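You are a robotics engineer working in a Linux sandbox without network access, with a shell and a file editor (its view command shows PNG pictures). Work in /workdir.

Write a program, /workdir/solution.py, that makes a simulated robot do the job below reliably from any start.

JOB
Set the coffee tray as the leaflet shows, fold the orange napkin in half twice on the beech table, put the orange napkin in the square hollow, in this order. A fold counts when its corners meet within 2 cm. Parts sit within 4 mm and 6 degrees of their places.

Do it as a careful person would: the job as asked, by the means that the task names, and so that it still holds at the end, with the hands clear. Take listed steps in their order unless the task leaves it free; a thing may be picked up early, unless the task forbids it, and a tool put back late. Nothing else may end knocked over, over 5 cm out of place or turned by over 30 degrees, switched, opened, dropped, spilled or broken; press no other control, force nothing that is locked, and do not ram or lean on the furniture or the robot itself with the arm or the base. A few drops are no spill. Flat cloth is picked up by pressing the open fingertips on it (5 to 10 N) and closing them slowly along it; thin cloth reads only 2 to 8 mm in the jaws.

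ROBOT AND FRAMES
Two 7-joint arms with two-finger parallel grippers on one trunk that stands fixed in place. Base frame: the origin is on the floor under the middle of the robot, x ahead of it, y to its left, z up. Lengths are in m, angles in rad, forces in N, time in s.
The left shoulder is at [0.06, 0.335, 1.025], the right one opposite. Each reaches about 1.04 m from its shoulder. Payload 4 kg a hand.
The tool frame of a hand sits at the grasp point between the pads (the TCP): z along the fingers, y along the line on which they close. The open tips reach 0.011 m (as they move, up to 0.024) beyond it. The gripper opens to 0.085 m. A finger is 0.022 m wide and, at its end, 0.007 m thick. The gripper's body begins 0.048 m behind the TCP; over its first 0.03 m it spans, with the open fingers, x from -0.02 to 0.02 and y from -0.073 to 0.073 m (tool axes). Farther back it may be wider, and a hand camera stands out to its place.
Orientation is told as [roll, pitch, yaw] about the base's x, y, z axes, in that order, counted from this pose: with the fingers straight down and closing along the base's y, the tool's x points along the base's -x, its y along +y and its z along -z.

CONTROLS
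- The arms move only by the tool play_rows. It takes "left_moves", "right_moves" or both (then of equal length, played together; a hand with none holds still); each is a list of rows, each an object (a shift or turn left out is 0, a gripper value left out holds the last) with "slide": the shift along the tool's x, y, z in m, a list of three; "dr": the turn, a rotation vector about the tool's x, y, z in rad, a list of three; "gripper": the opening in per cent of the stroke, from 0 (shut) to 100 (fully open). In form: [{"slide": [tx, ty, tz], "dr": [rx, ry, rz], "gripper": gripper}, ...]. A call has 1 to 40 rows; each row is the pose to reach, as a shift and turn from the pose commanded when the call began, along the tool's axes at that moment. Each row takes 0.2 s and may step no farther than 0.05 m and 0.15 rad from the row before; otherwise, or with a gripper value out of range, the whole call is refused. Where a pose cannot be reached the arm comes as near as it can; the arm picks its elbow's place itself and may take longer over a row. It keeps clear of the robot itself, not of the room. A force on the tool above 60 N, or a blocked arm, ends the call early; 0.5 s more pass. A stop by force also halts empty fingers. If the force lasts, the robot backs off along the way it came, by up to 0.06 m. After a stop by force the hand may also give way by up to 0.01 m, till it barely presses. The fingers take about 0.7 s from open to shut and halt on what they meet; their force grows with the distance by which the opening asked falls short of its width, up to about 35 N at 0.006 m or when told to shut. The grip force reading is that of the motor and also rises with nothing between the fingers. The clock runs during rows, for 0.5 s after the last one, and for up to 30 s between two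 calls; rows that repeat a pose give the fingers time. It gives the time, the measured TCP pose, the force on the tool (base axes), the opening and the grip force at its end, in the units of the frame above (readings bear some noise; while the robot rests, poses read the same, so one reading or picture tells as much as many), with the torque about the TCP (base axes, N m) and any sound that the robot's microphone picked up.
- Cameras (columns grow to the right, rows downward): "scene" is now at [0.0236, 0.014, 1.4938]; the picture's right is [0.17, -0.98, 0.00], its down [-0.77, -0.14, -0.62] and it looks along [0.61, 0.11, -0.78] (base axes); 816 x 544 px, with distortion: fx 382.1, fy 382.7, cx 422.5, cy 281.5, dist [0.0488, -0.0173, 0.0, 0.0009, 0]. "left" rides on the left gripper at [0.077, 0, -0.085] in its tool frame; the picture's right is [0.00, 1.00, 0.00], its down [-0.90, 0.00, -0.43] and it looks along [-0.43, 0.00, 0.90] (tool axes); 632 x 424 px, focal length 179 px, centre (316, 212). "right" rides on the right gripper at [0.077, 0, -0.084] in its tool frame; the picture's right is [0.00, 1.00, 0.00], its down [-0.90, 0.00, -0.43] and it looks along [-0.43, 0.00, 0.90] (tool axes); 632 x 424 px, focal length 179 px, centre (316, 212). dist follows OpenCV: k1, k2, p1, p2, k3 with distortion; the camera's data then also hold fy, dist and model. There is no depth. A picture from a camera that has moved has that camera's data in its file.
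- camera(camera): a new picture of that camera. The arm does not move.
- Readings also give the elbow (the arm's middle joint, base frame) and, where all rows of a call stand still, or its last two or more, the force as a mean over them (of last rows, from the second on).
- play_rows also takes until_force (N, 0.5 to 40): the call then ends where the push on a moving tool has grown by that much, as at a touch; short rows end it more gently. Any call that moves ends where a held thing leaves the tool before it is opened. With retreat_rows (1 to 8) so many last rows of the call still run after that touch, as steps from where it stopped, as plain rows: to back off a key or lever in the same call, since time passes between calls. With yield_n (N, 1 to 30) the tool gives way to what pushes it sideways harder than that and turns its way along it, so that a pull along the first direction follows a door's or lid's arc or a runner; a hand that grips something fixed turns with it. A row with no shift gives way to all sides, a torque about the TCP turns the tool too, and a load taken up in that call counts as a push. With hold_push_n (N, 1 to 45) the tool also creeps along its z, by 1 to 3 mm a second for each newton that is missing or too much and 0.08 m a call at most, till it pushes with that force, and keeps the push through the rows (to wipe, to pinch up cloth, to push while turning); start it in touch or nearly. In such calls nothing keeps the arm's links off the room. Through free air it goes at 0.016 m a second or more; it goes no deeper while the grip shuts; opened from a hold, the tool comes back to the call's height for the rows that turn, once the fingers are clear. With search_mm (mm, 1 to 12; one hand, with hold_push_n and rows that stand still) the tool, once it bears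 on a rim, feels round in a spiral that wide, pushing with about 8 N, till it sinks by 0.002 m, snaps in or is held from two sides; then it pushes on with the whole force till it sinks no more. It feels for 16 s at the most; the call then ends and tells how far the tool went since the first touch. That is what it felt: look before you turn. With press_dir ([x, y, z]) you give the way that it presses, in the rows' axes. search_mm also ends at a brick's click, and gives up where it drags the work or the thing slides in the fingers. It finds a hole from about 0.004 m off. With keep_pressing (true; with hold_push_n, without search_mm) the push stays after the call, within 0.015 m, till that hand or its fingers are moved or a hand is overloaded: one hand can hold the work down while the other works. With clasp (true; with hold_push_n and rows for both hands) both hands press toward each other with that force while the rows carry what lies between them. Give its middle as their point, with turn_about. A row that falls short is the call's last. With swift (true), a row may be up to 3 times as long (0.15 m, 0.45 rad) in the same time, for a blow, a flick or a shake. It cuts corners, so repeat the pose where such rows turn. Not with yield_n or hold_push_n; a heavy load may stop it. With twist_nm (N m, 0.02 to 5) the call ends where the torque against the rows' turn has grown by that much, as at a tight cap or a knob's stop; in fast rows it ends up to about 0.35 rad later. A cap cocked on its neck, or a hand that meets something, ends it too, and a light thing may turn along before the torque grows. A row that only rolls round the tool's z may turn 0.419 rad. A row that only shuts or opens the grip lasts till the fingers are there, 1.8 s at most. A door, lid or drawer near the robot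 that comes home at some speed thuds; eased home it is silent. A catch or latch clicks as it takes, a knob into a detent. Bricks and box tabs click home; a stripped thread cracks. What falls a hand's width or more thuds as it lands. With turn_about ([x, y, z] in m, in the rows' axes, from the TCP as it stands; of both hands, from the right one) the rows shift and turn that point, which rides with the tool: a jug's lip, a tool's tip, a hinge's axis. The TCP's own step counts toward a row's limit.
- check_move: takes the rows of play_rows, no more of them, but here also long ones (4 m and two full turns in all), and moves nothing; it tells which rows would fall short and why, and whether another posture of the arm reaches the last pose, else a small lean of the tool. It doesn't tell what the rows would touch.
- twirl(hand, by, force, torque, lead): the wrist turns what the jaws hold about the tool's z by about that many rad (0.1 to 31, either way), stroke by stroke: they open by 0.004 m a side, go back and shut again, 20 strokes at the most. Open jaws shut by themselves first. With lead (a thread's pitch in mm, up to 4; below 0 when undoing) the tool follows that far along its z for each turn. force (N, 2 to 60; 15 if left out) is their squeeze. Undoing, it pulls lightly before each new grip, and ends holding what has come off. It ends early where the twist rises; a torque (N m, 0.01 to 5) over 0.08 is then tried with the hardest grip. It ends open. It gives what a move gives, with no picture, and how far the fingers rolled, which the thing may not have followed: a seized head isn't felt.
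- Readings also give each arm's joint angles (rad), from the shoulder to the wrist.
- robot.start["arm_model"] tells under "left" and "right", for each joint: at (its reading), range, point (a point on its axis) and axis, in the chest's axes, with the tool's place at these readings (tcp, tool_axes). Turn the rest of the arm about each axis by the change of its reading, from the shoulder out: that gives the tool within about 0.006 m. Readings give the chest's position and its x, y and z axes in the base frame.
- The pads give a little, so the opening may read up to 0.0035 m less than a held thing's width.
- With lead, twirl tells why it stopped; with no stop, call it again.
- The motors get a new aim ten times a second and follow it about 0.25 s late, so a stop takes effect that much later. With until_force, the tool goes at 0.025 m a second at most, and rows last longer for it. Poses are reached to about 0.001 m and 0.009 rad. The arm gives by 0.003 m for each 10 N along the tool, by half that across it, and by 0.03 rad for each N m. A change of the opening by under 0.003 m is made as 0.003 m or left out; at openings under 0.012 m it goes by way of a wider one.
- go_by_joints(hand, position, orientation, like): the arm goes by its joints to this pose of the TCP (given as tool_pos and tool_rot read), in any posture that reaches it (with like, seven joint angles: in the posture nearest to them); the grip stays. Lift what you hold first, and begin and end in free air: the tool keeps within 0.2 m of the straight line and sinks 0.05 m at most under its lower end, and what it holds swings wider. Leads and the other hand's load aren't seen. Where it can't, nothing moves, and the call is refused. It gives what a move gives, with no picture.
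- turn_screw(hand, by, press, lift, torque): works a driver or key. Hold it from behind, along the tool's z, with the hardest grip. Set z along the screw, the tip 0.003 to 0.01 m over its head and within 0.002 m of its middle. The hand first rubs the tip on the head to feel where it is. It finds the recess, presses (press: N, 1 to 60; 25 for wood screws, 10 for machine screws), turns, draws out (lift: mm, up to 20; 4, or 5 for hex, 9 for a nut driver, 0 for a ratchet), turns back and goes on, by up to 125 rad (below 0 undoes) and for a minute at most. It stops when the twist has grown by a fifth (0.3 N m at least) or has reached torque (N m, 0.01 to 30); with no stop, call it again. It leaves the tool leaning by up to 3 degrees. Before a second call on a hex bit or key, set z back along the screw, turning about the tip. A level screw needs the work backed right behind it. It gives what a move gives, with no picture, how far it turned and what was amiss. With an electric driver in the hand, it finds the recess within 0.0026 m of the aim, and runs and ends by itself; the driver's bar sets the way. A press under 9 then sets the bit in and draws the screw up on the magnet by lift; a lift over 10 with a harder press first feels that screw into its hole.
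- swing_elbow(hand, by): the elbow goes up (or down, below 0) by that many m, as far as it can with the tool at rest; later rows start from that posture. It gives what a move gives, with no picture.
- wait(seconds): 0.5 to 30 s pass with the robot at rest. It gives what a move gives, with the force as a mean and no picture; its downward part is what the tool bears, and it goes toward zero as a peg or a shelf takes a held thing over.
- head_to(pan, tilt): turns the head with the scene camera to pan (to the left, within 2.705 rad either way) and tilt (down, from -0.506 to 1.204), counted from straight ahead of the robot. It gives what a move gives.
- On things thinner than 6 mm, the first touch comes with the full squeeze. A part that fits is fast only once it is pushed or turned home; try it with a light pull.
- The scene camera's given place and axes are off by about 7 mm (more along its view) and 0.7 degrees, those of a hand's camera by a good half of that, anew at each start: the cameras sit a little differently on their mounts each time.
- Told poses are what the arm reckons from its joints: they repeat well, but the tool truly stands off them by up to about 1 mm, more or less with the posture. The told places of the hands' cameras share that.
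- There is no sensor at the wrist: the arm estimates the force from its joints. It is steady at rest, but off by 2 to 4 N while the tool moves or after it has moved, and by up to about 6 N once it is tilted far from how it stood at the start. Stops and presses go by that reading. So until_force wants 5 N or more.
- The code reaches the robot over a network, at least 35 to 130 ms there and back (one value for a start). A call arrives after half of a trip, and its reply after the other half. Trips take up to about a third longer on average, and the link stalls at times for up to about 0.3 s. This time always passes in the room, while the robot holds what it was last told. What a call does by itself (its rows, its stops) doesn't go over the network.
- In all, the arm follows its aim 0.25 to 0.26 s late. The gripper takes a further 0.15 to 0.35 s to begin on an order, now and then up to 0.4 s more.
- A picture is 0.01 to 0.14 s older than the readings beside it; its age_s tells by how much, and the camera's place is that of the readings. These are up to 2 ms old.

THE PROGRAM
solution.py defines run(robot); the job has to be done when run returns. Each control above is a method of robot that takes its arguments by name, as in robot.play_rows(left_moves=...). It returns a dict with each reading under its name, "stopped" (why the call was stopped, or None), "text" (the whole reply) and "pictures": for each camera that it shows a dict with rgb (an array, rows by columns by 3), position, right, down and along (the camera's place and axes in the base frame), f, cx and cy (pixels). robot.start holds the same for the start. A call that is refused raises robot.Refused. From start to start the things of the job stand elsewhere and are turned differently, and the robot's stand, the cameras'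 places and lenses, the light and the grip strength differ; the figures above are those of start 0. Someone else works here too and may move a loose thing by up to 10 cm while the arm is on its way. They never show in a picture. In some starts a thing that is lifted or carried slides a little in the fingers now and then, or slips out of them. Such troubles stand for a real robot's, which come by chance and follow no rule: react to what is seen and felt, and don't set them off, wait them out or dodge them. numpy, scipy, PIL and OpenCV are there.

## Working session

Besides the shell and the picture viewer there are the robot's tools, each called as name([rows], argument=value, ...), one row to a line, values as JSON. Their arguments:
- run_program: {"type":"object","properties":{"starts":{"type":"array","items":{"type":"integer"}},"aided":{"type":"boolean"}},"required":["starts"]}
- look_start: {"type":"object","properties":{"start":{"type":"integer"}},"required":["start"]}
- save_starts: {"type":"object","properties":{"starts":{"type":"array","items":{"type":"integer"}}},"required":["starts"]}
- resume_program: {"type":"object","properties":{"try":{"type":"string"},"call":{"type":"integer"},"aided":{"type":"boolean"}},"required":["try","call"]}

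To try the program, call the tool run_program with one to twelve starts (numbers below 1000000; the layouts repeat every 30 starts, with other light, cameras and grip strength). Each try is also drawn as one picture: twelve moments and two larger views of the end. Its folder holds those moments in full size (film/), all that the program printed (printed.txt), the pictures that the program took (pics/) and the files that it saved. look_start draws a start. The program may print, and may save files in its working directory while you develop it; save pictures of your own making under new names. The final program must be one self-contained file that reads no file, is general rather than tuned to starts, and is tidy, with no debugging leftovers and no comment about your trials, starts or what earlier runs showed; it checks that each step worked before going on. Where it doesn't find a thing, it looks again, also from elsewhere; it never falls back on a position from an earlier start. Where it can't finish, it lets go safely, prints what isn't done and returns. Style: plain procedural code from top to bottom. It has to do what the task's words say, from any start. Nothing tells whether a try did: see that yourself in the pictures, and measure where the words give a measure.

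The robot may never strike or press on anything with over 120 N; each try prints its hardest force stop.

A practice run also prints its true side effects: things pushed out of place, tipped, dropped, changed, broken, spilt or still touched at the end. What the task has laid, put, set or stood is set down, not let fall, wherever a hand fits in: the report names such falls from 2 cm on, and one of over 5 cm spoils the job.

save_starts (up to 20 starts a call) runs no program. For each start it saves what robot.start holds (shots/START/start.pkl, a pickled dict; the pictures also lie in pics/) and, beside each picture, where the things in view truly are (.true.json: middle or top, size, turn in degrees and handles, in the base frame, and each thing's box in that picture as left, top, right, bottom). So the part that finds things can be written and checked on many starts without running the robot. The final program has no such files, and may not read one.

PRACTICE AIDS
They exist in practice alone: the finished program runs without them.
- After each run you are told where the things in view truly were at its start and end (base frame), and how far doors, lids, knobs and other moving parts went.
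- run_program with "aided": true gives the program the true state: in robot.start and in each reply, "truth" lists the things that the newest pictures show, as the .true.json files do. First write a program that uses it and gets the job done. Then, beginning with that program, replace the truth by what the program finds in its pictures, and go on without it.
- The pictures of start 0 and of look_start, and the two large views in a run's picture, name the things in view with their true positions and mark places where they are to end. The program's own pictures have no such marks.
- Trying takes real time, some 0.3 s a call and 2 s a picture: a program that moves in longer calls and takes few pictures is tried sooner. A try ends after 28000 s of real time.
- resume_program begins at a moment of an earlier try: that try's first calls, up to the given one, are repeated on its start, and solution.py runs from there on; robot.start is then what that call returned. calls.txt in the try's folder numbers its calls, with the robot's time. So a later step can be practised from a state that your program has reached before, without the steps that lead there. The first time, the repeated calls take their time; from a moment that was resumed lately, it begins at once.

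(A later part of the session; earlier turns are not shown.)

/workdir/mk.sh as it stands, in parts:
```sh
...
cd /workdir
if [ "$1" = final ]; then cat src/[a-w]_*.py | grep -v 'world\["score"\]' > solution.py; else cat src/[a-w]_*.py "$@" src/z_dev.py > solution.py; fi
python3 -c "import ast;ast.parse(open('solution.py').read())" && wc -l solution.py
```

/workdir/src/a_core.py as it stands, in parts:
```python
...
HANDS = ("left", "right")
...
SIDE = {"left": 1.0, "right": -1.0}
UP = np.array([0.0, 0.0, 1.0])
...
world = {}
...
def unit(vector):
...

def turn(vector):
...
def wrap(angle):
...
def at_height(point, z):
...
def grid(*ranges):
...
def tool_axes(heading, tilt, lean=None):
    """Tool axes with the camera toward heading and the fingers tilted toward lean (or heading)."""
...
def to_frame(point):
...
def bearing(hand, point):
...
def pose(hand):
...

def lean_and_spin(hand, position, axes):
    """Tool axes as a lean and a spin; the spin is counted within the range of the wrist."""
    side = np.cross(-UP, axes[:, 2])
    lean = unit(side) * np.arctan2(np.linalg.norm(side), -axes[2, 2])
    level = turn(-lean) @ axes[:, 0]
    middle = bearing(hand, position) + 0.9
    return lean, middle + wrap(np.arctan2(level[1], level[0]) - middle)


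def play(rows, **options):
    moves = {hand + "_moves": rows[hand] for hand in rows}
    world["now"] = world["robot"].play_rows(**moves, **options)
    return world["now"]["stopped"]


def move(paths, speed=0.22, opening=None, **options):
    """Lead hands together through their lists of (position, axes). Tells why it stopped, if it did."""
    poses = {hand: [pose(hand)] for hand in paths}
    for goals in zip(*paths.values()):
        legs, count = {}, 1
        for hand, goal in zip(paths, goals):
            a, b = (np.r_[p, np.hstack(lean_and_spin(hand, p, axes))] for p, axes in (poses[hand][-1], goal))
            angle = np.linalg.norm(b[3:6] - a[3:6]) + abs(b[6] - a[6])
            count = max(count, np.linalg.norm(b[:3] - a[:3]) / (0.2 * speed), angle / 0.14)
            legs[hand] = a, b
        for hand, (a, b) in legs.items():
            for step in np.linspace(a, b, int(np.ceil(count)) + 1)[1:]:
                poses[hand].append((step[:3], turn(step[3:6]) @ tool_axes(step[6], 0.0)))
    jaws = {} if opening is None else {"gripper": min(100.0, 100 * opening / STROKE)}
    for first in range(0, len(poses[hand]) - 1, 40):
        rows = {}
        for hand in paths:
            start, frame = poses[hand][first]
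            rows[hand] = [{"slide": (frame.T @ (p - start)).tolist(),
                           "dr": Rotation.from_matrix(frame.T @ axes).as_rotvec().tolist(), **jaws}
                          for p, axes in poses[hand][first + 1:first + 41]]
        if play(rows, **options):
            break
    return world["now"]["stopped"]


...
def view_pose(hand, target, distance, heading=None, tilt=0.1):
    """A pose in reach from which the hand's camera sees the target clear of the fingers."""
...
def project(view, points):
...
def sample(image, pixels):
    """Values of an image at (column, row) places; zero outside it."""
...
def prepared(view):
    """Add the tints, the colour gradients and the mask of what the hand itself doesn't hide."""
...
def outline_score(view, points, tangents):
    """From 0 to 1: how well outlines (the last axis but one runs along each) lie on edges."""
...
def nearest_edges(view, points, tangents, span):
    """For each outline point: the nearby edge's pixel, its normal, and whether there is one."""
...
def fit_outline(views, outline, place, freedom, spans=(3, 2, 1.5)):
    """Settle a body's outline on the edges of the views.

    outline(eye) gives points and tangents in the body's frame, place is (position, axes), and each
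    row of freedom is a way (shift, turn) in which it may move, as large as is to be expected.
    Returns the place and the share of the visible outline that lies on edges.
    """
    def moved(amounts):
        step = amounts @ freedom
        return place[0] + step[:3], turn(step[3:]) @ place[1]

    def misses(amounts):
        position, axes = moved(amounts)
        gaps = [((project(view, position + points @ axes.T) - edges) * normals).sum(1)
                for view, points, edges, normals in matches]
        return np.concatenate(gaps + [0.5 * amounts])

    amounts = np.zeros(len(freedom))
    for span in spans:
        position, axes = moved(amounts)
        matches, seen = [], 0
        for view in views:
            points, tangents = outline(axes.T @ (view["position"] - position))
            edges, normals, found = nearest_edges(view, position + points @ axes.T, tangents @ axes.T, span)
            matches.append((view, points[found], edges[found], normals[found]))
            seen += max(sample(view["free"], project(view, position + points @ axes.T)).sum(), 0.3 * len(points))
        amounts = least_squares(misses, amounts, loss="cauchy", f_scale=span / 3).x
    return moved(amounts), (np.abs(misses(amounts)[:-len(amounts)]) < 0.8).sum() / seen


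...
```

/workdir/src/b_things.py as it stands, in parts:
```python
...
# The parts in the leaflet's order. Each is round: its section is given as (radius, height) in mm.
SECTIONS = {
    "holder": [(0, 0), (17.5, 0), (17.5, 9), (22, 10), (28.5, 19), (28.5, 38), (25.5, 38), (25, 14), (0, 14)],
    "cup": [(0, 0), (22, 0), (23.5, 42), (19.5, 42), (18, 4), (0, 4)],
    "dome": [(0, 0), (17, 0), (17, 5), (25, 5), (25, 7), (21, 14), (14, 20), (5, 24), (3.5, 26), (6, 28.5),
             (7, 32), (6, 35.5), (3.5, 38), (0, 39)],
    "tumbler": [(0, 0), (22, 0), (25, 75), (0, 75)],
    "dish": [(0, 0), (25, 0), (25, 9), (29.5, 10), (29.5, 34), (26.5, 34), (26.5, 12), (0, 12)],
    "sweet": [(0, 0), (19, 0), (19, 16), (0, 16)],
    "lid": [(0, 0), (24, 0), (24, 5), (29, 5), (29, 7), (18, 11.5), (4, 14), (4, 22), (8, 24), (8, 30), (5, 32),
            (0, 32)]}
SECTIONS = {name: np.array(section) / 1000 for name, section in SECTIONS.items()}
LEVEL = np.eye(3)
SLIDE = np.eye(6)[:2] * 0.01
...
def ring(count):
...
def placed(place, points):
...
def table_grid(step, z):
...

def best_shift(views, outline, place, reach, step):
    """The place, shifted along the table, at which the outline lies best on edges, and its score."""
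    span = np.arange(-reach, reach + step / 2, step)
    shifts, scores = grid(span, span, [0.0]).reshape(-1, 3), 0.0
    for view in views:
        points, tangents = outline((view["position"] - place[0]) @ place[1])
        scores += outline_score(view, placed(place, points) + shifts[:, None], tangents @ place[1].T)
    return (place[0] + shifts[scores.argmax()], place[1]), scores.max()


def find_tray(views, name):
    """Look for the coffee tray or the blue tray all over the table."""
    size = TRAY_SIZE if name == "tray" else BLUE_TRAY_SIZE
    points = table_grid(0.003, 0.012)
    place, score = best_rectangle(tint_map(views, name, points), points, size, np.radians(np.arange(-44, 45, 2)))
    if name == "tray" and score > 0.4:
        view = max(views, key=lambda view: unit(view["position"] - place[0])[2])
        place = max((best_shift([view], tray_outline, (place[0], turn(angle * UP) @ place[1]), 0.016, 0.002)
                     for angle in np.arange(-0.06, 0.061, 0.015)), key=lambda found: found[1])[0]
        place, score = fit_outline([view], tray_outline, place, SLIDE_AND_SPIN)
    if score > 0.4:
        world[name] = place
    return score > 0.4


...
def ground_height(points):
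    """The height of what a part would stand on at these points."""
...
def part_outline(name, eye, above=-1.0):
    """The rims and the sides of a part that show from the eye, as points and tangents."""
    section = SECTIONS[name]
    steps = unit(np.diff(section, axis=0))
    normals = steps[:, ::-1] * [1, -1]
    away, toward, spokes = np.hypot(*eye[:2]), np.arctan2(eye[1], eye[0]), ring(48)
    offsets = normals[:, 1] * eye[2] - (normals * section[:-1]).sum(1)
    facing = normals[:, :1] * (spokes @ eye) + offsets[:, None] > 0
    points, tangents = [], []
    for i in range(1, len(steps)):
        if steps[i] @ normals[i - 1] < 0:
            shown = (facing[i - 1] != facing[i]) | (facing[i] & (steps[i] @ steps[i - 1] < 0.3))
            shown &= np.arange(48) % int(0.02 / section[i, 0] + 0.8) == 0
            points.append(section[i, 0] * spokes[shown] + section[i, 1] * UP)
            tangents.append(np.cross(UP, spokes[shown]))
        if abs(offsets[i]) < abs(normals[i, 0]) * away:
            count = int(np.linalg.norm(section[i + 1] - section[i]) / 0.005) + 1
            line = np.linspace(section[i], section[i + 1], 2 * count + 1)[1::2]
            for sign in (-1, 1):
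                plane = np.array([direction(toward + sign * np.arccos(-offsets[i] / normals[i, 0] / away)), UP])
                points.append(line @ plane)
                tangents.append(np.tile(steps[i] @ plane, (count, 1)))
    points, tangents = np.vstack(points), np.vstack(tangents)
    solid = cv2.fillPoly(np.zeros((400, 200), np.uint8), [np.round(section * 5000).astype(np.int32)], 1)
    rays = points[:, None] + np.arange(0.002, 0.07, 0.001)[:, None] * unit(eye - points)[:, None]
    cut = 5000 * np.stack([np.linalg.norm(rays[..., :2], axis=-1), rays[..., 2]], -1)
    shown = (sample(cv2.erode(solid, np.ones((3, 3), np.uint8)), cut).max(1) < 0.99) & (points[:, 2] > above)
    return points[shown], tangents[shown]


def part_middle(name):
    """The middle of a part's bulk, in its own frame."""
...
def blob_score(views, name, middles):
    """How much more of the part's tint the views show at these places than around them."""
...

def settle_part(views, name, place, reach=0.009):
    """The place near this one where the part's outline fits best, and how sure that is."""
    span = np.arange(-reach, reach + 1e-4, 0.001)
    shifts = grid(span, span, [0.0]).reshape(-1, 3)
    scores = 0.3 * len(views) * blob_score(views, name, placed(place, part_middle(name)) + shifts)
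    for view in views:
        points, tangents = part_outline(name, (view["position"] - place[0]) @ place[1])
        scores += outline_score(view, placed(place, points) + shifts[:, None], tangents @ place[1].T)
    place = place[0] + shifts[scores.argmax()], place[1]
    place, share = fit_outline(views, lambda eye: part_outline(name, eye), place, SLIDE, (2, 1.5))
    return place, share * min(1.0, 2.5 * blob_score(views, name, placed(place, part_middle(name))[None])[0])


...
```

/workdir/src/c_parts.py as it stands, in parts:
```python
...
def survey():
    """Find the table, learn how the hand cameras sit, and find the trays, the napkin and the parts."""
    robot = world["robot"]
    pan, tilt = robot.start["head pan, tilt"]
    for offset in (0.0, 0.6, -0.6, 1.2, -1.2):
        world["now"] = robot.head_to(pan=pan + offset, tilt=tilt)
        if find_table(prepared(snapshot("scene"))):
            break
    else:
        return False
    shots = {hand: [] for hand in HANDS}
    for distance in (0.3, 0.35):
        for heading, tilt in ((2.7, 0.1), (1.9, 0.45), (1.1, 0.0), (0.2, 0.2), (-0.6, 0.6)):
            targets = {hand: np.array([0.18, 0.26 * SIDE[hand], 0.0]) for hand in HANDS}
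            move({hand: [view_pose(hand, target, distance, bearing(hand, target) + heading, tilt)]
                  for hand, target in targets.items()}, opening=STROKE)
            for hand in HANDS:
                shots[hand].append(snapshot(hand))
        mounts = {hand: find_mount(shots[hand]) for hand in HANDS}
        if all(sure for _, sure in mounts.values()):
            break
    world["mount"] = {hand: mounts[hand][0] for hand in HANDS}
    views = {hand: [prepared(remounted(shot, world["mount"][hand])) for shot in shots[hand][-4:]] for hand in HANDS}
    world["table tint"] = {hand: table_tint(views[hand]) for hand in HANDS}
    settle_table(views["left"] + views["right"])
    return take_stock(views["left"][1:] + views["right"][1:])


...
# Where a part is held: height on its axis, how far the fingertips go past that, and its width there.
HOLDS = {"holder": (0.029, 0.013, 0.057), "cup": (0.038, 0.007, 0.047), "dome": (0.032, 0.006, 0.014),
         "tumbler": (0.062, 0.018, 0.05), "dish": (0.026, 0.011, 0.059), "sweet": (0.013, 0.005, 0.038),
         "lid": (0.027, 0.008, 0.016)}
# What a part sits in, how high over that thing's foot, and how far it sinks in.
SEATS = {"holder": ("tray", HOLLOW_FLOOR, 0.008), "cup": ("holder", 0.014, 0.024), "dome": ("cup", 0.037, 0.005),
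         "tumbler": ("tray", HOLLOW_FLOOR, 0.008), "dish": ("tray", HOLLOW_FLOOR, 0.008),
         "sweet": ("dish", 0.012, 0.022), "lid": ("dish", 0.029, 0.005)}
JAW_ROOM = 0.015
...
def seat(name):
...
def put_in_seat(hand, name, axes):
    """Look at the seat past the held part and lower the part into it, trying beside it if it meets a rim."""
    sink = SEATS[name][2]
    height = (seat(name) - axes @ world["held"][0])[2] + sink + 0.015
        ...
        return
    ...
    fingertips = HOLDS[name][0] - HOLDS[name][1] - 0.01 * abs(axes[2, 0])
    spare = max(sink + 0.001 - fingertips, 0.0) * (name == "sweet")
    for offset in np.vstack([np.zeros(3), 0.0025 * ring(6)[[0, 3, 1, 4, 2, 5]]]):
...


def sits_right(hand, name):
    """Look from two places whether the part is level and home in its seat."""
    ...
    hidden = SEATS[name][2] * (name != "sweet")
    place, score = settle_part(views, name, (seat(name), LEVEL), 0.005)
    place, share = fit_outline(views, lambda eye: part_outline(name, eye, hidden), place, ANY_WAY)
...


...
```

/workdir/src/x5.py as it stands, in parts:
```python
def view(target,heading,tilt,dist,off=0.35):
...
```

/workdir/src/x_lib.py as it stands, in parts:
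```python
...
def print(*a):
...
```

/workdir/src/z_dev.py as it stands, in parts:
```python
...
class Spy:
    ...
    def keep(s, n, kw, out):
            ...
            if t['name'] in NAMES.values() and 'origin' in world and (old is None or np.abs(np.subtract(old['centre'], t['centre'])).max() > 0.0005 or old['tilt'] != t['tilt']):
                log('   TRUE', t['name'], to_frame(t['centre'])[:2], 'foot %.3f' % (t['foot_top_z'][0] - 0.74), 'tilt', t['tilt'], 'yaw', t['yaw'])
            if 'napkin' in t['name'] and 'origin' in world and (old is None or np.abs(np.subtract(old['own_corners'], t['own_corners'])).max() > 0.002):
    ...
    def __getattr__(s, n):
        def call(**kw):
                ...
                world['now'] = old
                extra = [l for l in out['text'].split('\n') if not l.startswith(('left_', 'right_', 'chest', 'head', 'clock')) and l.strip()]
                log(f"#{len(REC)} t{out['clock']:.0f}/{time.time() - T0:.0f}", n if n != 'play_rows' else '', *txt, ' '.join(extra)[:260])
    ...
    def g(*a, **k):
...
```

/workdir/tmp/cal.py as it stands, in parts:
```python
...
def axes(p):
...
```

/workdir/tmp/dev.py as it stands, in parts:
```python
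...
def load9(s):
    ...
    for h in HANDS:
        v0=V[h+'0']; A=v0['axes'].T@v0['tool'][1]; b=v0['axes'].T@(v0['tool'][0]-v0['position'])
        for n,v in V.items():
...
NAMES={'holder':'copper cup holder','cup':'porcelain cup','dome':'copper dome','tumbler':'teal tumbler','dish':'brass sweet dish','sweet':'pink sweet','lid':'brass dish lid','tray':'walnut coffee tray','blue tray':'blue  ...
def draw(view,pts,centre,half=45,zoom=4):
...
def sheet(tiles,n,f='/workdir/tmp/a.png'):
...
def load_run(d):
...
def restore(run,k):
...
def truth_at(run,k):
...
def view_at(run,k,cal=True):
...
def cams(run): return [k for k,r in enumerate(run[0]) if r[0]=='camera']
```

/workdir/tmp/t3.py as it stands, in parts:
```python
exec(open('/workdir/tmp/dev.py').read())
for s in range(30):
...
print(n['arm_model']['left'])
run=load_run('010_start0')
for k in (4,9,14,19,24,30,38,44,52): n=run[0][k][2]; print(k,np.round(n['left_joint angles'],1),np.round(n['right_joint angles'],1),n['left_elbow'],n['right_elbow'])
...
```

```bash
cd /workdir && python3 - <<'EOF'
s=open('src/a_core.py').read()
a=s.index('def lean_and_spin'); b=s.index('def play(')
s=s[:a]+'''def winding(hand):
    """About how far the wrist has turned the camera to the left from the far side of the hand."""
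    return -SIDE[hand] * world["now"][hand + "_joint angles"][6]


def pose_numbers(hand, position, axes, wound=0.0):
    """A pose as position, lean and spin; the spin is counted the way that the wrist can turn."""
    side = np.cross(-UP, axes[:, 2])
    lean = unit(side) * np.arctan2(np.linalg.norm(side), -axes[2, 2])
    level = turn(-lean) @ axes[:, 0]
    middle = bearing(hand, position) + wound
    return np.r_[position, lean, middle + wrap(np.arctan2(level[1], level[0]) - middle)]


'''+s[b:]
a=s.index('    for goals in zip(*paths.values()):'); b=s.index('    jaws = {}')
s=s[:a]+'''    last = {hand: pose_numbers(hand, *pose(hand), winding(hand)) for hand in paths}
    for goals in zip(*paths.values()):
        ends = {hand: pose_numbers(hand, *goal) for hand, goal in zip(paths, goals)}
        legs = [ends[hand] - last[hand] for hand in paths]
        count = max(max(np.linalg.norm(leg[:3]) / (0.2 * speed), (np.linalg.norm(leg[3:6]) + abs(leg[6])) / 0.14)
                    for leg in legs)
        for hand in paths:
            poses[hand] += [(step[:3], turn(step[3:6]) @ tool_axes(step[6], 0.0))
                            for step in np.linspace(last[hand], ends[hand], int(count) + 2)[1:]]
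        last = ends
'''+s[b:]
open('src/a_core.py','w').write(s)
s=open('src/c_parts.py').read()
s=s.replace('''    shots = {hand: [] for hand in HANDS}
''','''    shots = {hand: [] for hand in HANDS}
    targets = {hand: np.array([0.18, 0.26 * SIDE[hand], 0.0]) for hand in HANDS}
    sense = {hand: np.sign(winding(hand)) for hand in HANDS}
''').replace('''            targets = {hand: np.array([0.18, 0.26 * SIDE[hand], 0.0]) for hand in HANDS}
            move({hand: [view_pose(hand, target, distance, bearing(hand, target) + heading, tilt)]''','''            move({hand: [view_pose(hand, target, distance, bearing(hand, target) + sense[hand] * heading, tilt)]''').replace('(-0.6, 0.6))','(-0.6, 0.45))')
open('src/c_parts.py','w').write(s)
s=open('src/z_dev.py').read()
s=s.replace("and l.strip()]","and l.strip() and 'joints allow' not in l]")
open('src/z_dev.py','w').write(s)
EOF
cat > tmp/t9.py <<'EOF'
exec(open('/workdir/tmp/dev.py').read())
run=load_run('010_start0'); T={n:[] for n in SECTIONS}
for k in cams(run)[11:]:
    restore(run,k); th=truth_at(run,k); n=[n for n in SECTIONS if n not in world['set']][0]; v=view_at(run,k); t=th[NAMES[n]]
    p=at_height(to_frame(t['centre']),t['foot_top_z'][0]-0.74),LEVEL
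    if np.linalg.norm(p[0]-v['position'])<0.25:
        d=np.linalg.norm(placed(p,part_middle(n))-v['position']); half=0.045*179/d
        im=draw(v,placed(p,part_outline(n,v['position']-p[0])[0]),placed(p,part_middle(n)),half,135/half); im=cv2.resize(im,(270,270)); cv2.putText(im,str(k),(3,15),0,.5,(0,255,255)); T[n].append(im)
sheet([T[n][i] for i in (1,2,3,4,5) for n in T],7)
EOF
python3 tmp/t9.py; grep -A45 "> set_part (sweet" runs/010_start0/log.txt | tail -5; grep -A25 "put_in_seat (right, sweet" runs/010_start0/log.txt | cut -c1-200
```

```text
   #261 cam right
    < see_tray  True 0.9821 
   < see_seat sweet True  ([0.0811, -0.1294, 0.0], R(h0.00 t0.00))
   #262 t419/748  R5 [298.9, -366.4, 84.1] R(h0.84 t0.14) F[0, 0, -2] w38.1 right joints allow a turn about the tool's z of: [3.84, -2.618]
      TRUE pink sweet [ 0.3008 -0.365 ] foot 0.053 tilt 0 yaw 160.0
  > put_in_seat (right, sweet, R(h0.84 t0.14)) 
   #259 t416/742  R15 [251.2, -418.5, 83.4] R(h0.83 t0.14) F[-3, 3, -2] w38.1 right joints allow a turn about the tool's z of: [4.189, -2.618]
      TRUE pink sweet [ 0.2528 -0.4159] foot 0.053 tilt 0 yaw 160.0
      TRUE pink sweet [ 0.2538 -0.4169] foot 0.053 tilt 0 yaw 160.0
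   #261 cam right
    < see_tray  True 0.9821 
   < see_seat sweet True  ([0.0811, -0.1294, 0.0], R(h0.00 t0.00))
   #262 t419/748  R5 [298.9, -366.4, 84.1] R(h0.84 t0.14) F[0, 0, -2] w38.1 right joints allow a turn about the tool's z of: [3.84, -2.618]
      TRUE pink sweet [ 0.3008 -0.365 ] foot 0.053 tilt 0 yaw 160.0
   > lower (right, [0.3009, -0.364, 0.0362], R(h0.84 t0.14), 0.0056) 
    #263 t421/751  R3 [298.5, -365.8, 79.3] R(h0.84 t0.14) F[-1, 2, -2] w38.1 right joints allow a turn about the tool's z of: [4.014, -2.618]
       TRUE pink sweet [ 0.3008 -0.364 ] foot 0.049 tilt 0 yaw 160.0
    #264 t423/753  R7 [299.2, -366.6, 65.9] R(h0.84 t0.15) F[0, 0, 0] w38.1 right joints allow a turn about the tool's z of: [4.014, -2.618]
       TRUE pink sweet [ 0.3008 -0.364 ] foot 0.035 tilt 0 yaw 160.0
   < lower  -0.0009  
  < put_in_seat sweet None  
  #265 t424/755  R3 [298.8, -367.0, 66.2] R(h0.84 t0.14) F[0, 1, -1] w52.8 right joints allow a turn about the tool's z of: [4.014, -2.618]
     TRUE brass sweet dish [ 0.3008 -0.365 ] foot 0.008 tilt 0 yaw -149.0
     TRUE pink sweet [ 0.3008 -0.364 ] foot 0.017 tilt 0 yaw 160.0
  #266 t426/757  R4 [299.1, -366.6, 145.1] R(h0.84 t0.14) F[-1, 1, -2] w52.8 right joints allow a turn about the tool's z of: [3.84, -2.443]
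  > sits_right (right, sweet) 
   #267 t427/758  R4 [213.4, -394.2, 145.0] R(h0.84 t0.14) F[0, -1, 0] w84.8 right joints allow a turn about the tool's z of: [4.189, -2.793]
   #269 cam right
   #270 t430/764  R4 [281.5, -454.2, 144.9] R(h0.84 t0.14) F[-2, 2, -1] w84.8 right joints allow a turn about the tool's z of: [4.014, -2.443]
   #272 cam right
   < see_tray  True 0.9408 Traceback (most recent call last):
  File "/workdir/tmp/t9.py", line 9, in <module>
    sheet([T[n][i] for i in (1,2,3,4,5) for n in T],7)
           ~~~~^^^
IndexError: list index out of range
```

View /workdir/tmp/a.png

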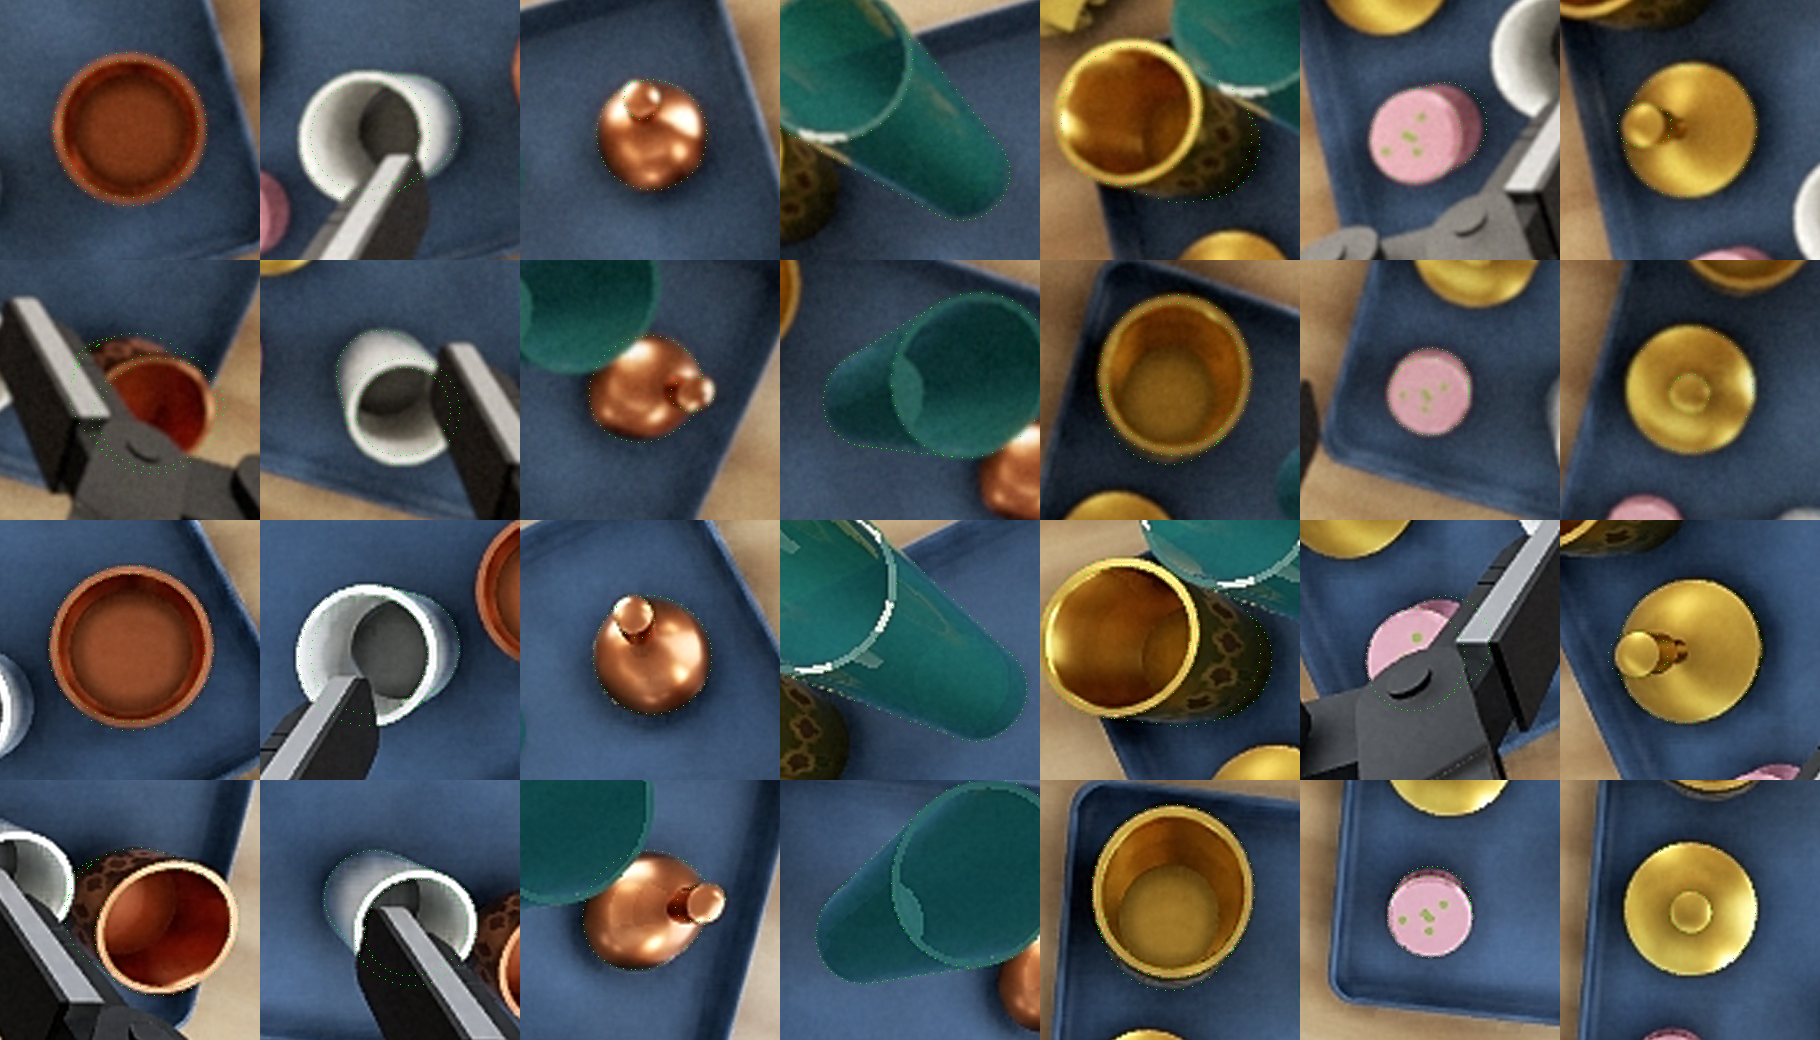

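```bash
cd /workdir && sed -i 's/^sheet(.*/sheet([T[n][min(i,len(T[n])-1)] for i in (1,2,3,5) for n in T if T[n]],6)/' tmp/t9.py && rm tmp/a.png && python3 tmp/t9.py; grep "TRUE" runs/010_start0/log.txt | awk '{k=$2" "$3; a[k]=$0} END{for(k in a) print a[k]}'; grep -B3 "< pick" runs/010_start0/log.txt | grep -o " w[0-9.]*\|pick [a-z]* [TF]" | tr '\n' ' '
```

```text
      TRUE brass sweet dish [ 0.3008 -0.365 ] foot 0.008 tilt 0 yaw -150.0
       TRUE copper cup holder [ 0.2989 -0.236 ] foot 0.008 tilt 0 yaw -158.0
      TRUE copper dome [ 0.2999 -0.237 ] foot 0.058 tilt 0 yaw -179.0
       TRUE porcelain cup [ 0.2989 -0.237 ] foot 0.022 tilt 0 yaw -154.0
      TRUE blue cup tray [0.2081 0.3291] foot 0.000 tilt 0 yaw -91.0
      TRUE pink sweet [ 0.3018 -0.364 ] foot 0.017 tilt 0 yaw 159.0
     TRUE teal tumbler [ 0.2999 -0.299 ] foot 0.008 tilt 0 yaw -116.0
 w56.3 pick holder T  w54.7 pick holder T  w45.4 pick cup T pick cup T  w62.1  w46.4 pick cup T  w14.1 pick dome T  w14.1 pick dome T  w48.3 pick tumbler T  w65.3  w48.3 pick tumbler T pick dish T  w73.9  w58.2 pick dish T  w37.1 pick sweet T  w38.1 pick sweet T  w52.8  w52.8 pick sweet F  w52.8  w52.8 pick sweet F  w52.8  w  w52.8  w52.8 pick sweet F  w52.8  w52.8 pick sweet F  w52.8  w  w52.8  w52.8 pick sweet F  w53.8  w  w53.1  w53.1 pick sweet F 
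```

View /workdir/tmp/a.png

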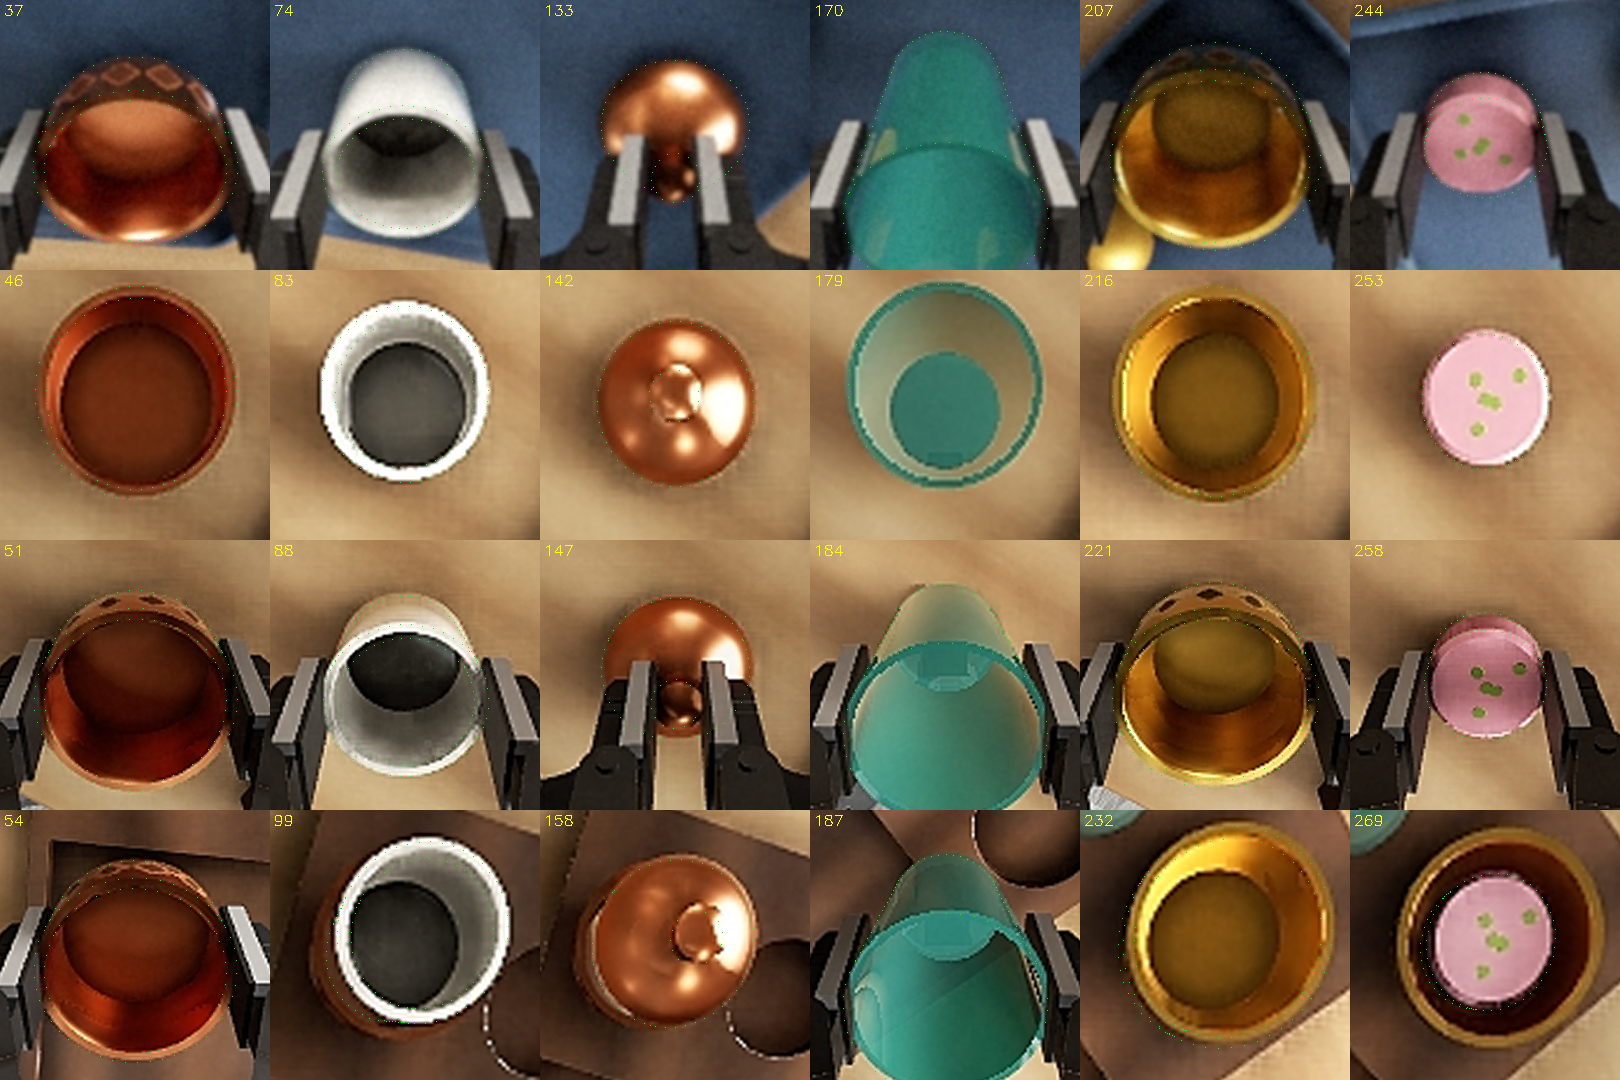

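```bash
cd /workdir && python3 - <<'EOF'
s=open('src/b_things.py').read()
a=s.index('SECTIONS = {\n'); b=s.index('SECTIONS = {name')
s=s[:a]+'''SECTIONS = {
    "holder": [(0, 0), (17, 0), (17, 9), (22, 10), (26.5, 19), (28.5, 38), (25.5, 38), (23, 14), (0, 14)],
    "cup": [(0, 0), (21, 0), (23.5, 42), (20, 42), (18, 5), (0, 5)],
    "dome": [(0, 0), (18, 0), (18, 6), (25, 6), (24, 9), (20, 15), (14, 20), (5, 24), (3.5, 26), (6, 28.5),
             (7, 32), (6, 35.5), (3.5, 38), (0, 39)],
    "tumbler": [(0, 0), (21, 0), (25, 75), (22.5, 75), (19, 8), (0, 8)],
    "dish": [(0, 0), (25, 0), (25, 9), (27.5, 11), (29.5, 34), (26.5, 34), (21, 9), (0, 9)],
    "sweet": [(0, 0), (19, 0), (19, 14.5), (17.5, 16), (0, 16)],
    "lid": [(0, 0), (24, 0), (24, 6), (29, 6), (29, 8), (18, 11.5), (4, 14), (4, 22), (8, 24), (8, 30), (5, 32),
            (0, 32)]}
'''+s[b:]
s=s.replace('''        if steps[i] @ normals[i - 1] < 0:
            shown = (facing[i - 1] != facing[i]) | (facing[i] & (steps[i] @ steps[i - 1] < 0.3))
            shown &= np.arange(48) % int(0.02 / section[i, 0] + 0.8) == 0
            points.append(section[i, 0] * spokes[shown] + section[i, 1] * UP)
            tangents.append(np.cross(UP, spokes[shown]))
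''','''        shown = (facing[i - 1] != facing[i]) & (steps[i] @ normals[i - 1] < 0)
        shown |= facing[i - 1] & facing[i] & (steps[i] @ steps[i - 1] < 0.3)
        shown &= np.arange(48) % int(0.02 / section[i, 0] + 0.8) == 0
        points.append(section[i, 0] * spokes[shown] + section[i, 1] * UP)
        tangents.append(np.cross(UP, spokes[shown]))
''')
open('src/b_things.py','w').write(s)
EOF
cat > tmp/t10.py <<'EOF'
exec(open('/workdir/tmp/dev.py').read())
O={n:[] for n in SECTIONS}
for d in sys.argv[1:]:
    run=load_run(d)
    for k in cams(run)[11:]:
        restore(run,k); th=truth_at(run,k); n=([n for n in SECTIONS if n not in world['set']]+[None])[0]
        if n is None: break
        t=th[NAMES[n]]; p=at_height(to_frame(t['centre']),t['foot_top_z'][0]-0.74); v=view_at(run,k)
        if np.linalg.norm(p-v['position'])<0.25 and t['tilt']==0 and np.linalg.norm(p-seat(n))>0.01: O[n].append((v,p))
D=pickle.load(open('/workdir/tmp/cal.pkl','rb'))
for s,(V,th) in D.items():
    for i in (5,6):
        v=prepared(V[f'left{i}'])
        for n in O:
            p=at_height(th[NAMES[n]]['centre'],0.004)
            if sample(v['free'],project(v,p+0.02*UP+0.03*ring(12))).mean()>.9: O[n].append((v,p))
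del D
for n in O:
    A=[];B=[];keys={}
    for j,(v,p) in enumerate(O[n]):
        ol=lambda e:part_outline(n,e)
        pl,_=fit_outline([v],ol,best_shift([v],ol,(p,LEVEL),0.004,0.0005)[0],SLIDE,(1.5,)); pts,tg=ol(v['position']-pl[0]); W=placed(pl,pts)
        e,nn,ok=nearest_edges(v,W,tg,2.5); px=project(v,W); J=lambda d:((project(v,W+0.001*d)-px)*nn).sum(1)
        r=((e-px)*nn).sum(1); jr,jz=J(unit(pts*[1,1,0])),J(UP)
        for i in range(len(pts)): keys.setdefault((round(np.hypot(*pts[i,:2])*1000,1),round(pts[i,2]*1000,1)) if abs(tg[i,2])<1e-6 else (0,round(pts[i,2]*100)*10),[]).append((jr[i],jz[i],r[i],ok[i],sample(v['free'],px[i:i+1])[0]))
    print(n,len(O[n]))
    for k,a in sorted(keys.items(),key=lambda x:x[0][1]):
        a=np.array(a); g=a[a[:,3]>0]
        if len(g)>15:
            x=least_squares(lambda x:np.r_[g[:,:2]@x-g[:,2],0.5*x],[0,0],loss='cauchy',f_scale=.6); print('   ',[float(q) for q in k],len(g),'found %.2f'%(len(g)/a[:,4].sum()),x.x.round(1),'mad %.2f'%np.median(abs(x.fun)))
EOF
python3 tmp/t10.py 010_start0 010_start26
```

```text
holder 19
    [17.0, 0.0] 27 found 0.82 [ 6.8 11.6] mad 0.71
    [22.0, 10.0] 23 found 1.00 [1.6 0.4] mad 0.52
    [23.0, 14.0] 529 found 0.72 [ 1.4 -1.8] mad 0.70
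    [26.5, 19.0] 101 found 1.00 [0.2 0.7] mad 0.49
    [0.0, 20.0] 32 found 1.00 [-0.1 -2.9] mad 0.37
    [0.0, 30.0] 49 found 1.01 [ 0.1 -0. ] mad 0.38
    [28.5, 38.0] 750 found 0.95 [-0.1 -0.2] mad 0.40
    [25.5, 38.0] 648 found 0.79 [-0.1  0.2] mad 0.44
    [0.0, 40.0] 34 found 1.03 [-0.1  0. ] mad 0.40
cup 15
    [21.0, 0.0] 165 found 0.93 [1.6 3.6] mad 0.74
    [0.0, 0.0] 22 found 0.92 [-0.3  0. ] mad 1.11
    [18.0, 5.0] 271 found 0.59 [ 1.6 -3.9] mad 0.68
    [0.0, 10.0] 43 found 0.90 [ 0.2 -0. ] mad 1.24
    [0.0, 20.0] 48 found 0.96 [ 0.4 -0. ] mad 0.70
    [0.0, 30.0] 58 found 1.00 [ 0.3 -0. ] mad 0.38
    [0.0, 40.0] 81 found 0.99 [0.4 0. ] mad 0.48
    [23.5, 42.0] 567 found 0.95 [0.1 0.5] mad 0.42
    [20.0, 42.0] 619 found 0.91 [0.4 0.5] mad 0.56
dome 20
    [25.0, 6.0] 598 found 0.90 [-0.3 -1. ] mad 0.45
    [24.0, 9.0] 134 found 1.00 [-0.6  0.5] mad 0.31
    [0.0, 10.0] 69 found 1.01 [-0.7  0.5] mad 0.29
    [20.0, 15.0] 58 found 0.90 [ 0.2 -0.7] mad 0.26
    [0.0, 30.0] 32 found 0.57 [0.8 0.1] mad 0.41
    [7.0, 32.0] 78 found 0.60 [-0.2  0.1] mad 0.45
    [6.0, 35.5] 60 found 0.91 [ 1.  -0.7] mad 0.30
tumbler 17
    [21.0, 0.0] 291 found 1.00 [0.8 1.3] mad 0.22
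    [0.0, 0.0] 30 found 1.00 [ 0.2 -0. ] mad 0.27
    [19.0, 8.0] 192 found 0.91 [0.5 2.6] mad 0.16
    [0.0, 10.0] 60 found 1.00 [ 0.1 -0. ] mad 0.37
    [0.0, 20.0] 60 found 1.00 [-0.  0.] mad 0.25
    [0.0, 30.0] 60 found 1.00 [-0.  0.] mad 0.23
    [0.0, 40.0] 90 found 1.00 [-0.1  0. ] mad 0.18
    [0.0, 50.0] 54 found 0.97 [-0.2  0. ] mad 0.24
    [0.0, 60.0] 49 found 1.01 [-0.1  0. ] mad 0.33
    [0.0, 70.0] 58 found 0.81 [-0.1 -0. ] mad 0.43
    [25.0, 75.0] 739 found 0.97 [ 0.1 -0. ] mad 0.27
    [22.5, 75.0] 492 found 0.64 [0.1 0.2] mad 0.33
dish 15
    [25.0, 0.0] 136 found 0.94 [ 0.2 -0. ] mad 0.31
    [21.0, 9.0] 462 found 0.88 [-0.2 -0.1] mad 0.35
    [0.0, 10.0] 25 found 0.89 [0.3 0.3] mad 0.29
    [27.5, 11.0] 151 found 0.72 [0.2 1.4] mad 0.83
    [0.0, 20.0] 52 found 0.90 [0.  1.7] mad 0.35
    [0.0, 30.0] 68 found 0.97 [0.3 3.6] mad 0.30
    [29.5, 34.0] 664 found 0.99 [-0.2 -0.2] mad 0.27
    [26.5, 34.0] 586 found 0.86 [-0.7 -0.1] mad 0.35
sweet 12
    [19.0, 0.0] 205 found 1.00 [0.2 0.9] mad 0.18
    [0.0, 0.0] 17 found 0.89 [0.5 0. ] mad 0.24
    [0.0, 10.0] 29 found 0.91 [0.7 0. ] mad 0.06
    [19.0, 14.5] 336 found 1.00 [ 0.4 -0.7] mad 0.22
lid 9
    [29.0, 6.0] 86 found 1.00 [0.4 2. ] mad 0.26
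    [29.0, 8.0] 335 found 1.00 [ 0.6 -0.2] mad 0.24
    [8.0, 24.0] 34 found 0.81 [ 0.1 -0.7] mad 0.18
    [0.0, 30.0] 26 found 0.81 [0.1 0. ] mad 0.16
    [8.0, 30.0] 94 found 0.92 [ 0.2 -0.7] mad 0.15
```

```bash
cd /workdir && python3 - <<'EOF'
s=open('src/b_things.py').read()
a=s.index('SECTIONS = {\n'); b=s.index('SECTIONS = {name')
s=s[:a]+'''SECTIONS = {
    "holder": [(0, 0), (17, 0), (17, 9), (23.5, 10), (26.7, 19), (28.5, 38), (25.5, 38), (24, 14), (0, 14)],
    "cup": [(0, 0), (20.5, 0), (22.5, 3), (23.5, 42), (20.3, 42), (19.3, 3), (0, 3)],
    "dome": [(0, 0), (18, 0), (18, 6), (24.8, 6), (23.5, 9.5), (20, 14.5), (14, 20), (5, 24), (3.5, 26), (6, 28.5),
             (7, 32), (6.5, 35.5), (3.5, 38), (0, 39)],
    "tumbler": [(0, 0), (21.3, 0), (25, 75), (22.5, 75), (19.5, 10.5), (0, 10.5)],
    "dish": [(0, 0), (25, 0), (25, 9), (27.5, 12), (29.4, 34), (26, 34), (21, 9), (0, 9)],
    "sweet": [(0, 0), (19, 0), (19.2, 14.5), (17.5, 16), (0, 16)],
    "lid": [(0, 0), (24, 0), (24, 6), (29.3, 7), (29, 8.5), (18, 11.5), (4, 14), (4, 22), (8, 24), (8, 30), (5, 32),
            (0, 32)]}
'''+s[b:]
a=s.index('def settle_part')
s=s[:a]+'''def settle_part(view, name, place, reach=0.008, hidden=-1.0):
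    """The place near this one where the part's outline fits best, and how sure that is."""
    def outline(eye):
        return part_outline(name, eye, hidden)

    place, share = fit_outline([view], outline, best_shift(view, outline, place, reach, 0.001)[0], SLIDE, (2, 1.5))
    return place, share * min(1.0, 2.5 * blob_score([view], name, placed(place, part_middle(name))[None])[0])


def find_part(views, name):
    """Look for a part where it was last seen, then all over the table."""
    found = [settle_part(clearest(views, world[name][0]), name, world[name])] if name in world else []
    if not found or found[0][1] < 0.6:
        feet = table_grid(0.006, 0.0).reshape(-1, 3)
        feet[:, 2] = ground_height(feet)
        blobs = blob_score(views, name, feet + part_middle(name))
        for _ in range(5):
            foot = feet[blobs.argmax()]
            found.append(settle_part(clearest(views, foot), name, (foot, LEVEL)))
            blobs[np.linalg.norm(feet - foot, axis=1) < 0.015] = -1
    place, score = max(found, key=lambda candidate: candidate[1])
    world["score"] = score, max([s for p, s in found if np.linalg.norm(p[0] - place[0]) > 0.025] + [0])
    if score > 0.45:
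        world[name] = place
    return score > 0.45
'''
a=s.index('def best_shift'); b=s.index('def find_tray(')
s=s[:a]+'''def clearest(views, point):
    """The view that sees what is around a point most steeply, and least hidden by the hand."""
    around = point + 0.02 * UP + 0.03 * ring(12)
    return max(views, key=lambda view: unit(view["position"] - point)[2]
               * sample(view["free"], project(view, around)).mean())


def best_shift(view, outline, place, reach, step):
    """The place, shifted along the table, at which the outline lies best on edges, and its score."""
    span = np.arange(-reach, reach + step / 2, step)
    shifts = grid(span, span, [0.0]).reshape(-1, 3)
    points, tangents = outline((view["position"] - place[0]) @ place[1])
    scores = outline_score(view, placed(place, points) + shifts[:, None], tangents @ place[1].T)
    return (place[0] + shifts[scores.argmax()], place[1]), scores.max()


'''+s[b:]
s=s.replace('''max(views, key=lambda view: unit(view["position"] - place[0])[2])''','clearest(views, place[0])').replace('best_shift([view], tray','best_shift(view, tray')
open('src/b_things.py','w').write(s)
s=open('src/a_core.py').read()
s=s.replace('< 0.8).sum() / seen','< 1.0).sum() / seen')
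open('src/a_core.py','w').write(s)
s=open('src/c_parts.py').read()
s=s.replace('settle_part(views, name, (seat(name), LEVEL), 0.005)','settle_part(views[0], name, (seat(name), LEVEL), 0.005, hidden)')
s=s.replace('"dome": ("cup", 0.037, 0.005)','"dome": ("cup", 0.036, 0.006)').replace('"sweet": ("dish", 0.012, 0.022), "lid": ("dish", 0.029, 0.005)','"sweet": ("dish", 0.009, 0.025), "lid": ("dish", 0.028, 0.006)')
s=s.replace('''HOLDS = {"holder": (0.029, 0.013, 0.057), "cup": (0.038, 0.007, 0.047), "dome": (0.032, 0.006, 0.014),
         "tumbler": (0.062, 0.018, 0.05), "dish": (0.026, 0.011, 0.059), "sweet": (0.013, 0.005, 0.038),''','''HOLDS = {"holder": (0.029, 0.013, 0.057), "cup": (0.038, 0.007, 0.047), "dome": (0.032, 0.006, 0.014),
         "tumbler": (0.062, 0.018, 0.05), "dish": (0.026, 0.011, 0.059), "sweet": (0.014, 0.005, 0.038),''')
s=s.replace('spare = max(sink + 0.001 - fingertips, 0.0)','spare = max(sink - fingertips, 0.0)')
open('src/c_parts.py','w').write(s)
EOF
cat > tmp/t11.py <<'EOF'
exec(open('/workdir/tmp/dev.py').read())
travel=lambda *a:None
for d in sys.argv[1:]:
    run=load_run(d); C=cams(run)
    for k,f,w in run[1]:
        if f=='take_stock':
            restore(run,k); ks=[c for c in C if c<k][-6:] if k<60 else [c for c in C if c>=k][:2]; vs=[view_at(run,c) for c in ks]; find_tray(vs,'tray'); find_tray(vs,'blue tray'); o=[]
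            for n in SECTIONS:
                if n not in world['set']: world.pop(n,None); find_part(vs,n); o.append((n,np.round(world['score'],2).tolist()))
            print(d,k,o)
        if f=='sits_right':
            restore(run,k); n=[n for n in SECTIONS if n not in world['set']][0]; it=iter([c for c in C if c>=k]); look=lambda h:view_at(run,next(it))
            print(d,k,n,sits_right('right',n),world['score'])
EOF
python3 tmp/t11.py 010_start0 010_start26 010_start13
```

```text
010_start0 29 [('holder', [0.51, 0.24]), ('cup', [0.75, 0.15]), ('dome', [0.46, 0.31]), ('tumbler', [0.84, 0.0]), ('dish', [0.77, 0.33]), ('sweet', [1.0, 0.0]), ('lid', [0.8, 0.3])]
010_start0 60 holder True (array([ 0.0014, -0.    ,  0.0007]), array([-0.0168,  0.0052]), np.float64(0.7350993377483444), np.float64(0.6206896551724138))
010_start0 97 cup True (array([ 0.003 , -0.0006,  0.0019]), array([-0.028 , -0.0063]), np.float64(1.0), np.float64(0.9419642857142857))
010_start0 119 cup True (array([ 0.0002, -0.0011,  0.0015]), array([-0.033 , -0.0149]), np.float64(1.0), np.float64(0.9375))
010_start0 156 dome True (array([-0.0012, -0.0018,  0.0026]), array([0.0147, 0.0134]), np.float64(0.6296296296296297), np.float64(0.6792452830188679))
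010_start0 193 tumbler True (array([-0.0001, -0.0008,  0.0007]), array([-0.0019, -0.0033]), np.float64(0.8782051282051282), np.float64(0.7916666666666666))
010_start0 230 dish True (array([ 0.0003, -0.0006, -0.0011]), array([-0.0065, -0.0004]), np.float64(0.8680555555555556), np.float64(0.8033333333333333))
010_start0 267 sweet False (array([ 0.0042,  0.0026, -0.0044]), array([-0.2009, -0.2688]), np.float64(0.5789473684210527), np.float64(0.6571428571428571))
010_start26 29 [('holder', [0.55, 0.17]), ('cup', [0.86, 0.28]), ('dome', [0.37, 0.28]), ('tumbler', [0.9, 0.0]), ('dish', [0.69, 0.19]), ('sweet', [1.0, 0.04]), ('lid', [0.78, 0.18])]
010_start26 79 holder True (array([-0.0003, -0.0002,  0.0009]), array([0.032 , 0.0072]), np.float64(0.8026315789473685), np.float64(0.7242524916943521))
010_start26 116 cup True (array([0.0027, 0.0018, 0.0013]), array([-0.0295, -0.009 ]), np.float64(0.9818181818181818), np.float64(0.9363636363636364))
010_start26 138 cup True (array([-0.0006, -0.0006,  0.0011]), array([-0.0341, -0.0068]), np.float64(0.9722222222222222), np.float64(0.9398148148148148))
010_start26 152 [('dome', [0.48, 0.29]), ('tumbler', [0.73, 0.0]), ('dish', [0.79, 0.0]), ('sweet', [1.0, 0.0]), ('lid', [0.79, 0.24])]
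010_start26 184 [('dome', [0.42, 0.16]), ('tumbler', [0.73, 0.05]), ('dish', [0.78, 0.0]), ('sweet', [1.0, 0.0]), ('lid', [0.76, 0.0])]
010_start13 54 [('holder', [0.7, 0.18]), ('cup', [0.69, 0.12]), ('dome', [0.76, 0.45]), ('tumbler', [0.8, 0.18]), ('dish', [0.78, 0.27]), ('sweet', [0.96, 0.03]), ('lid', [0.7, 0.38])]
```

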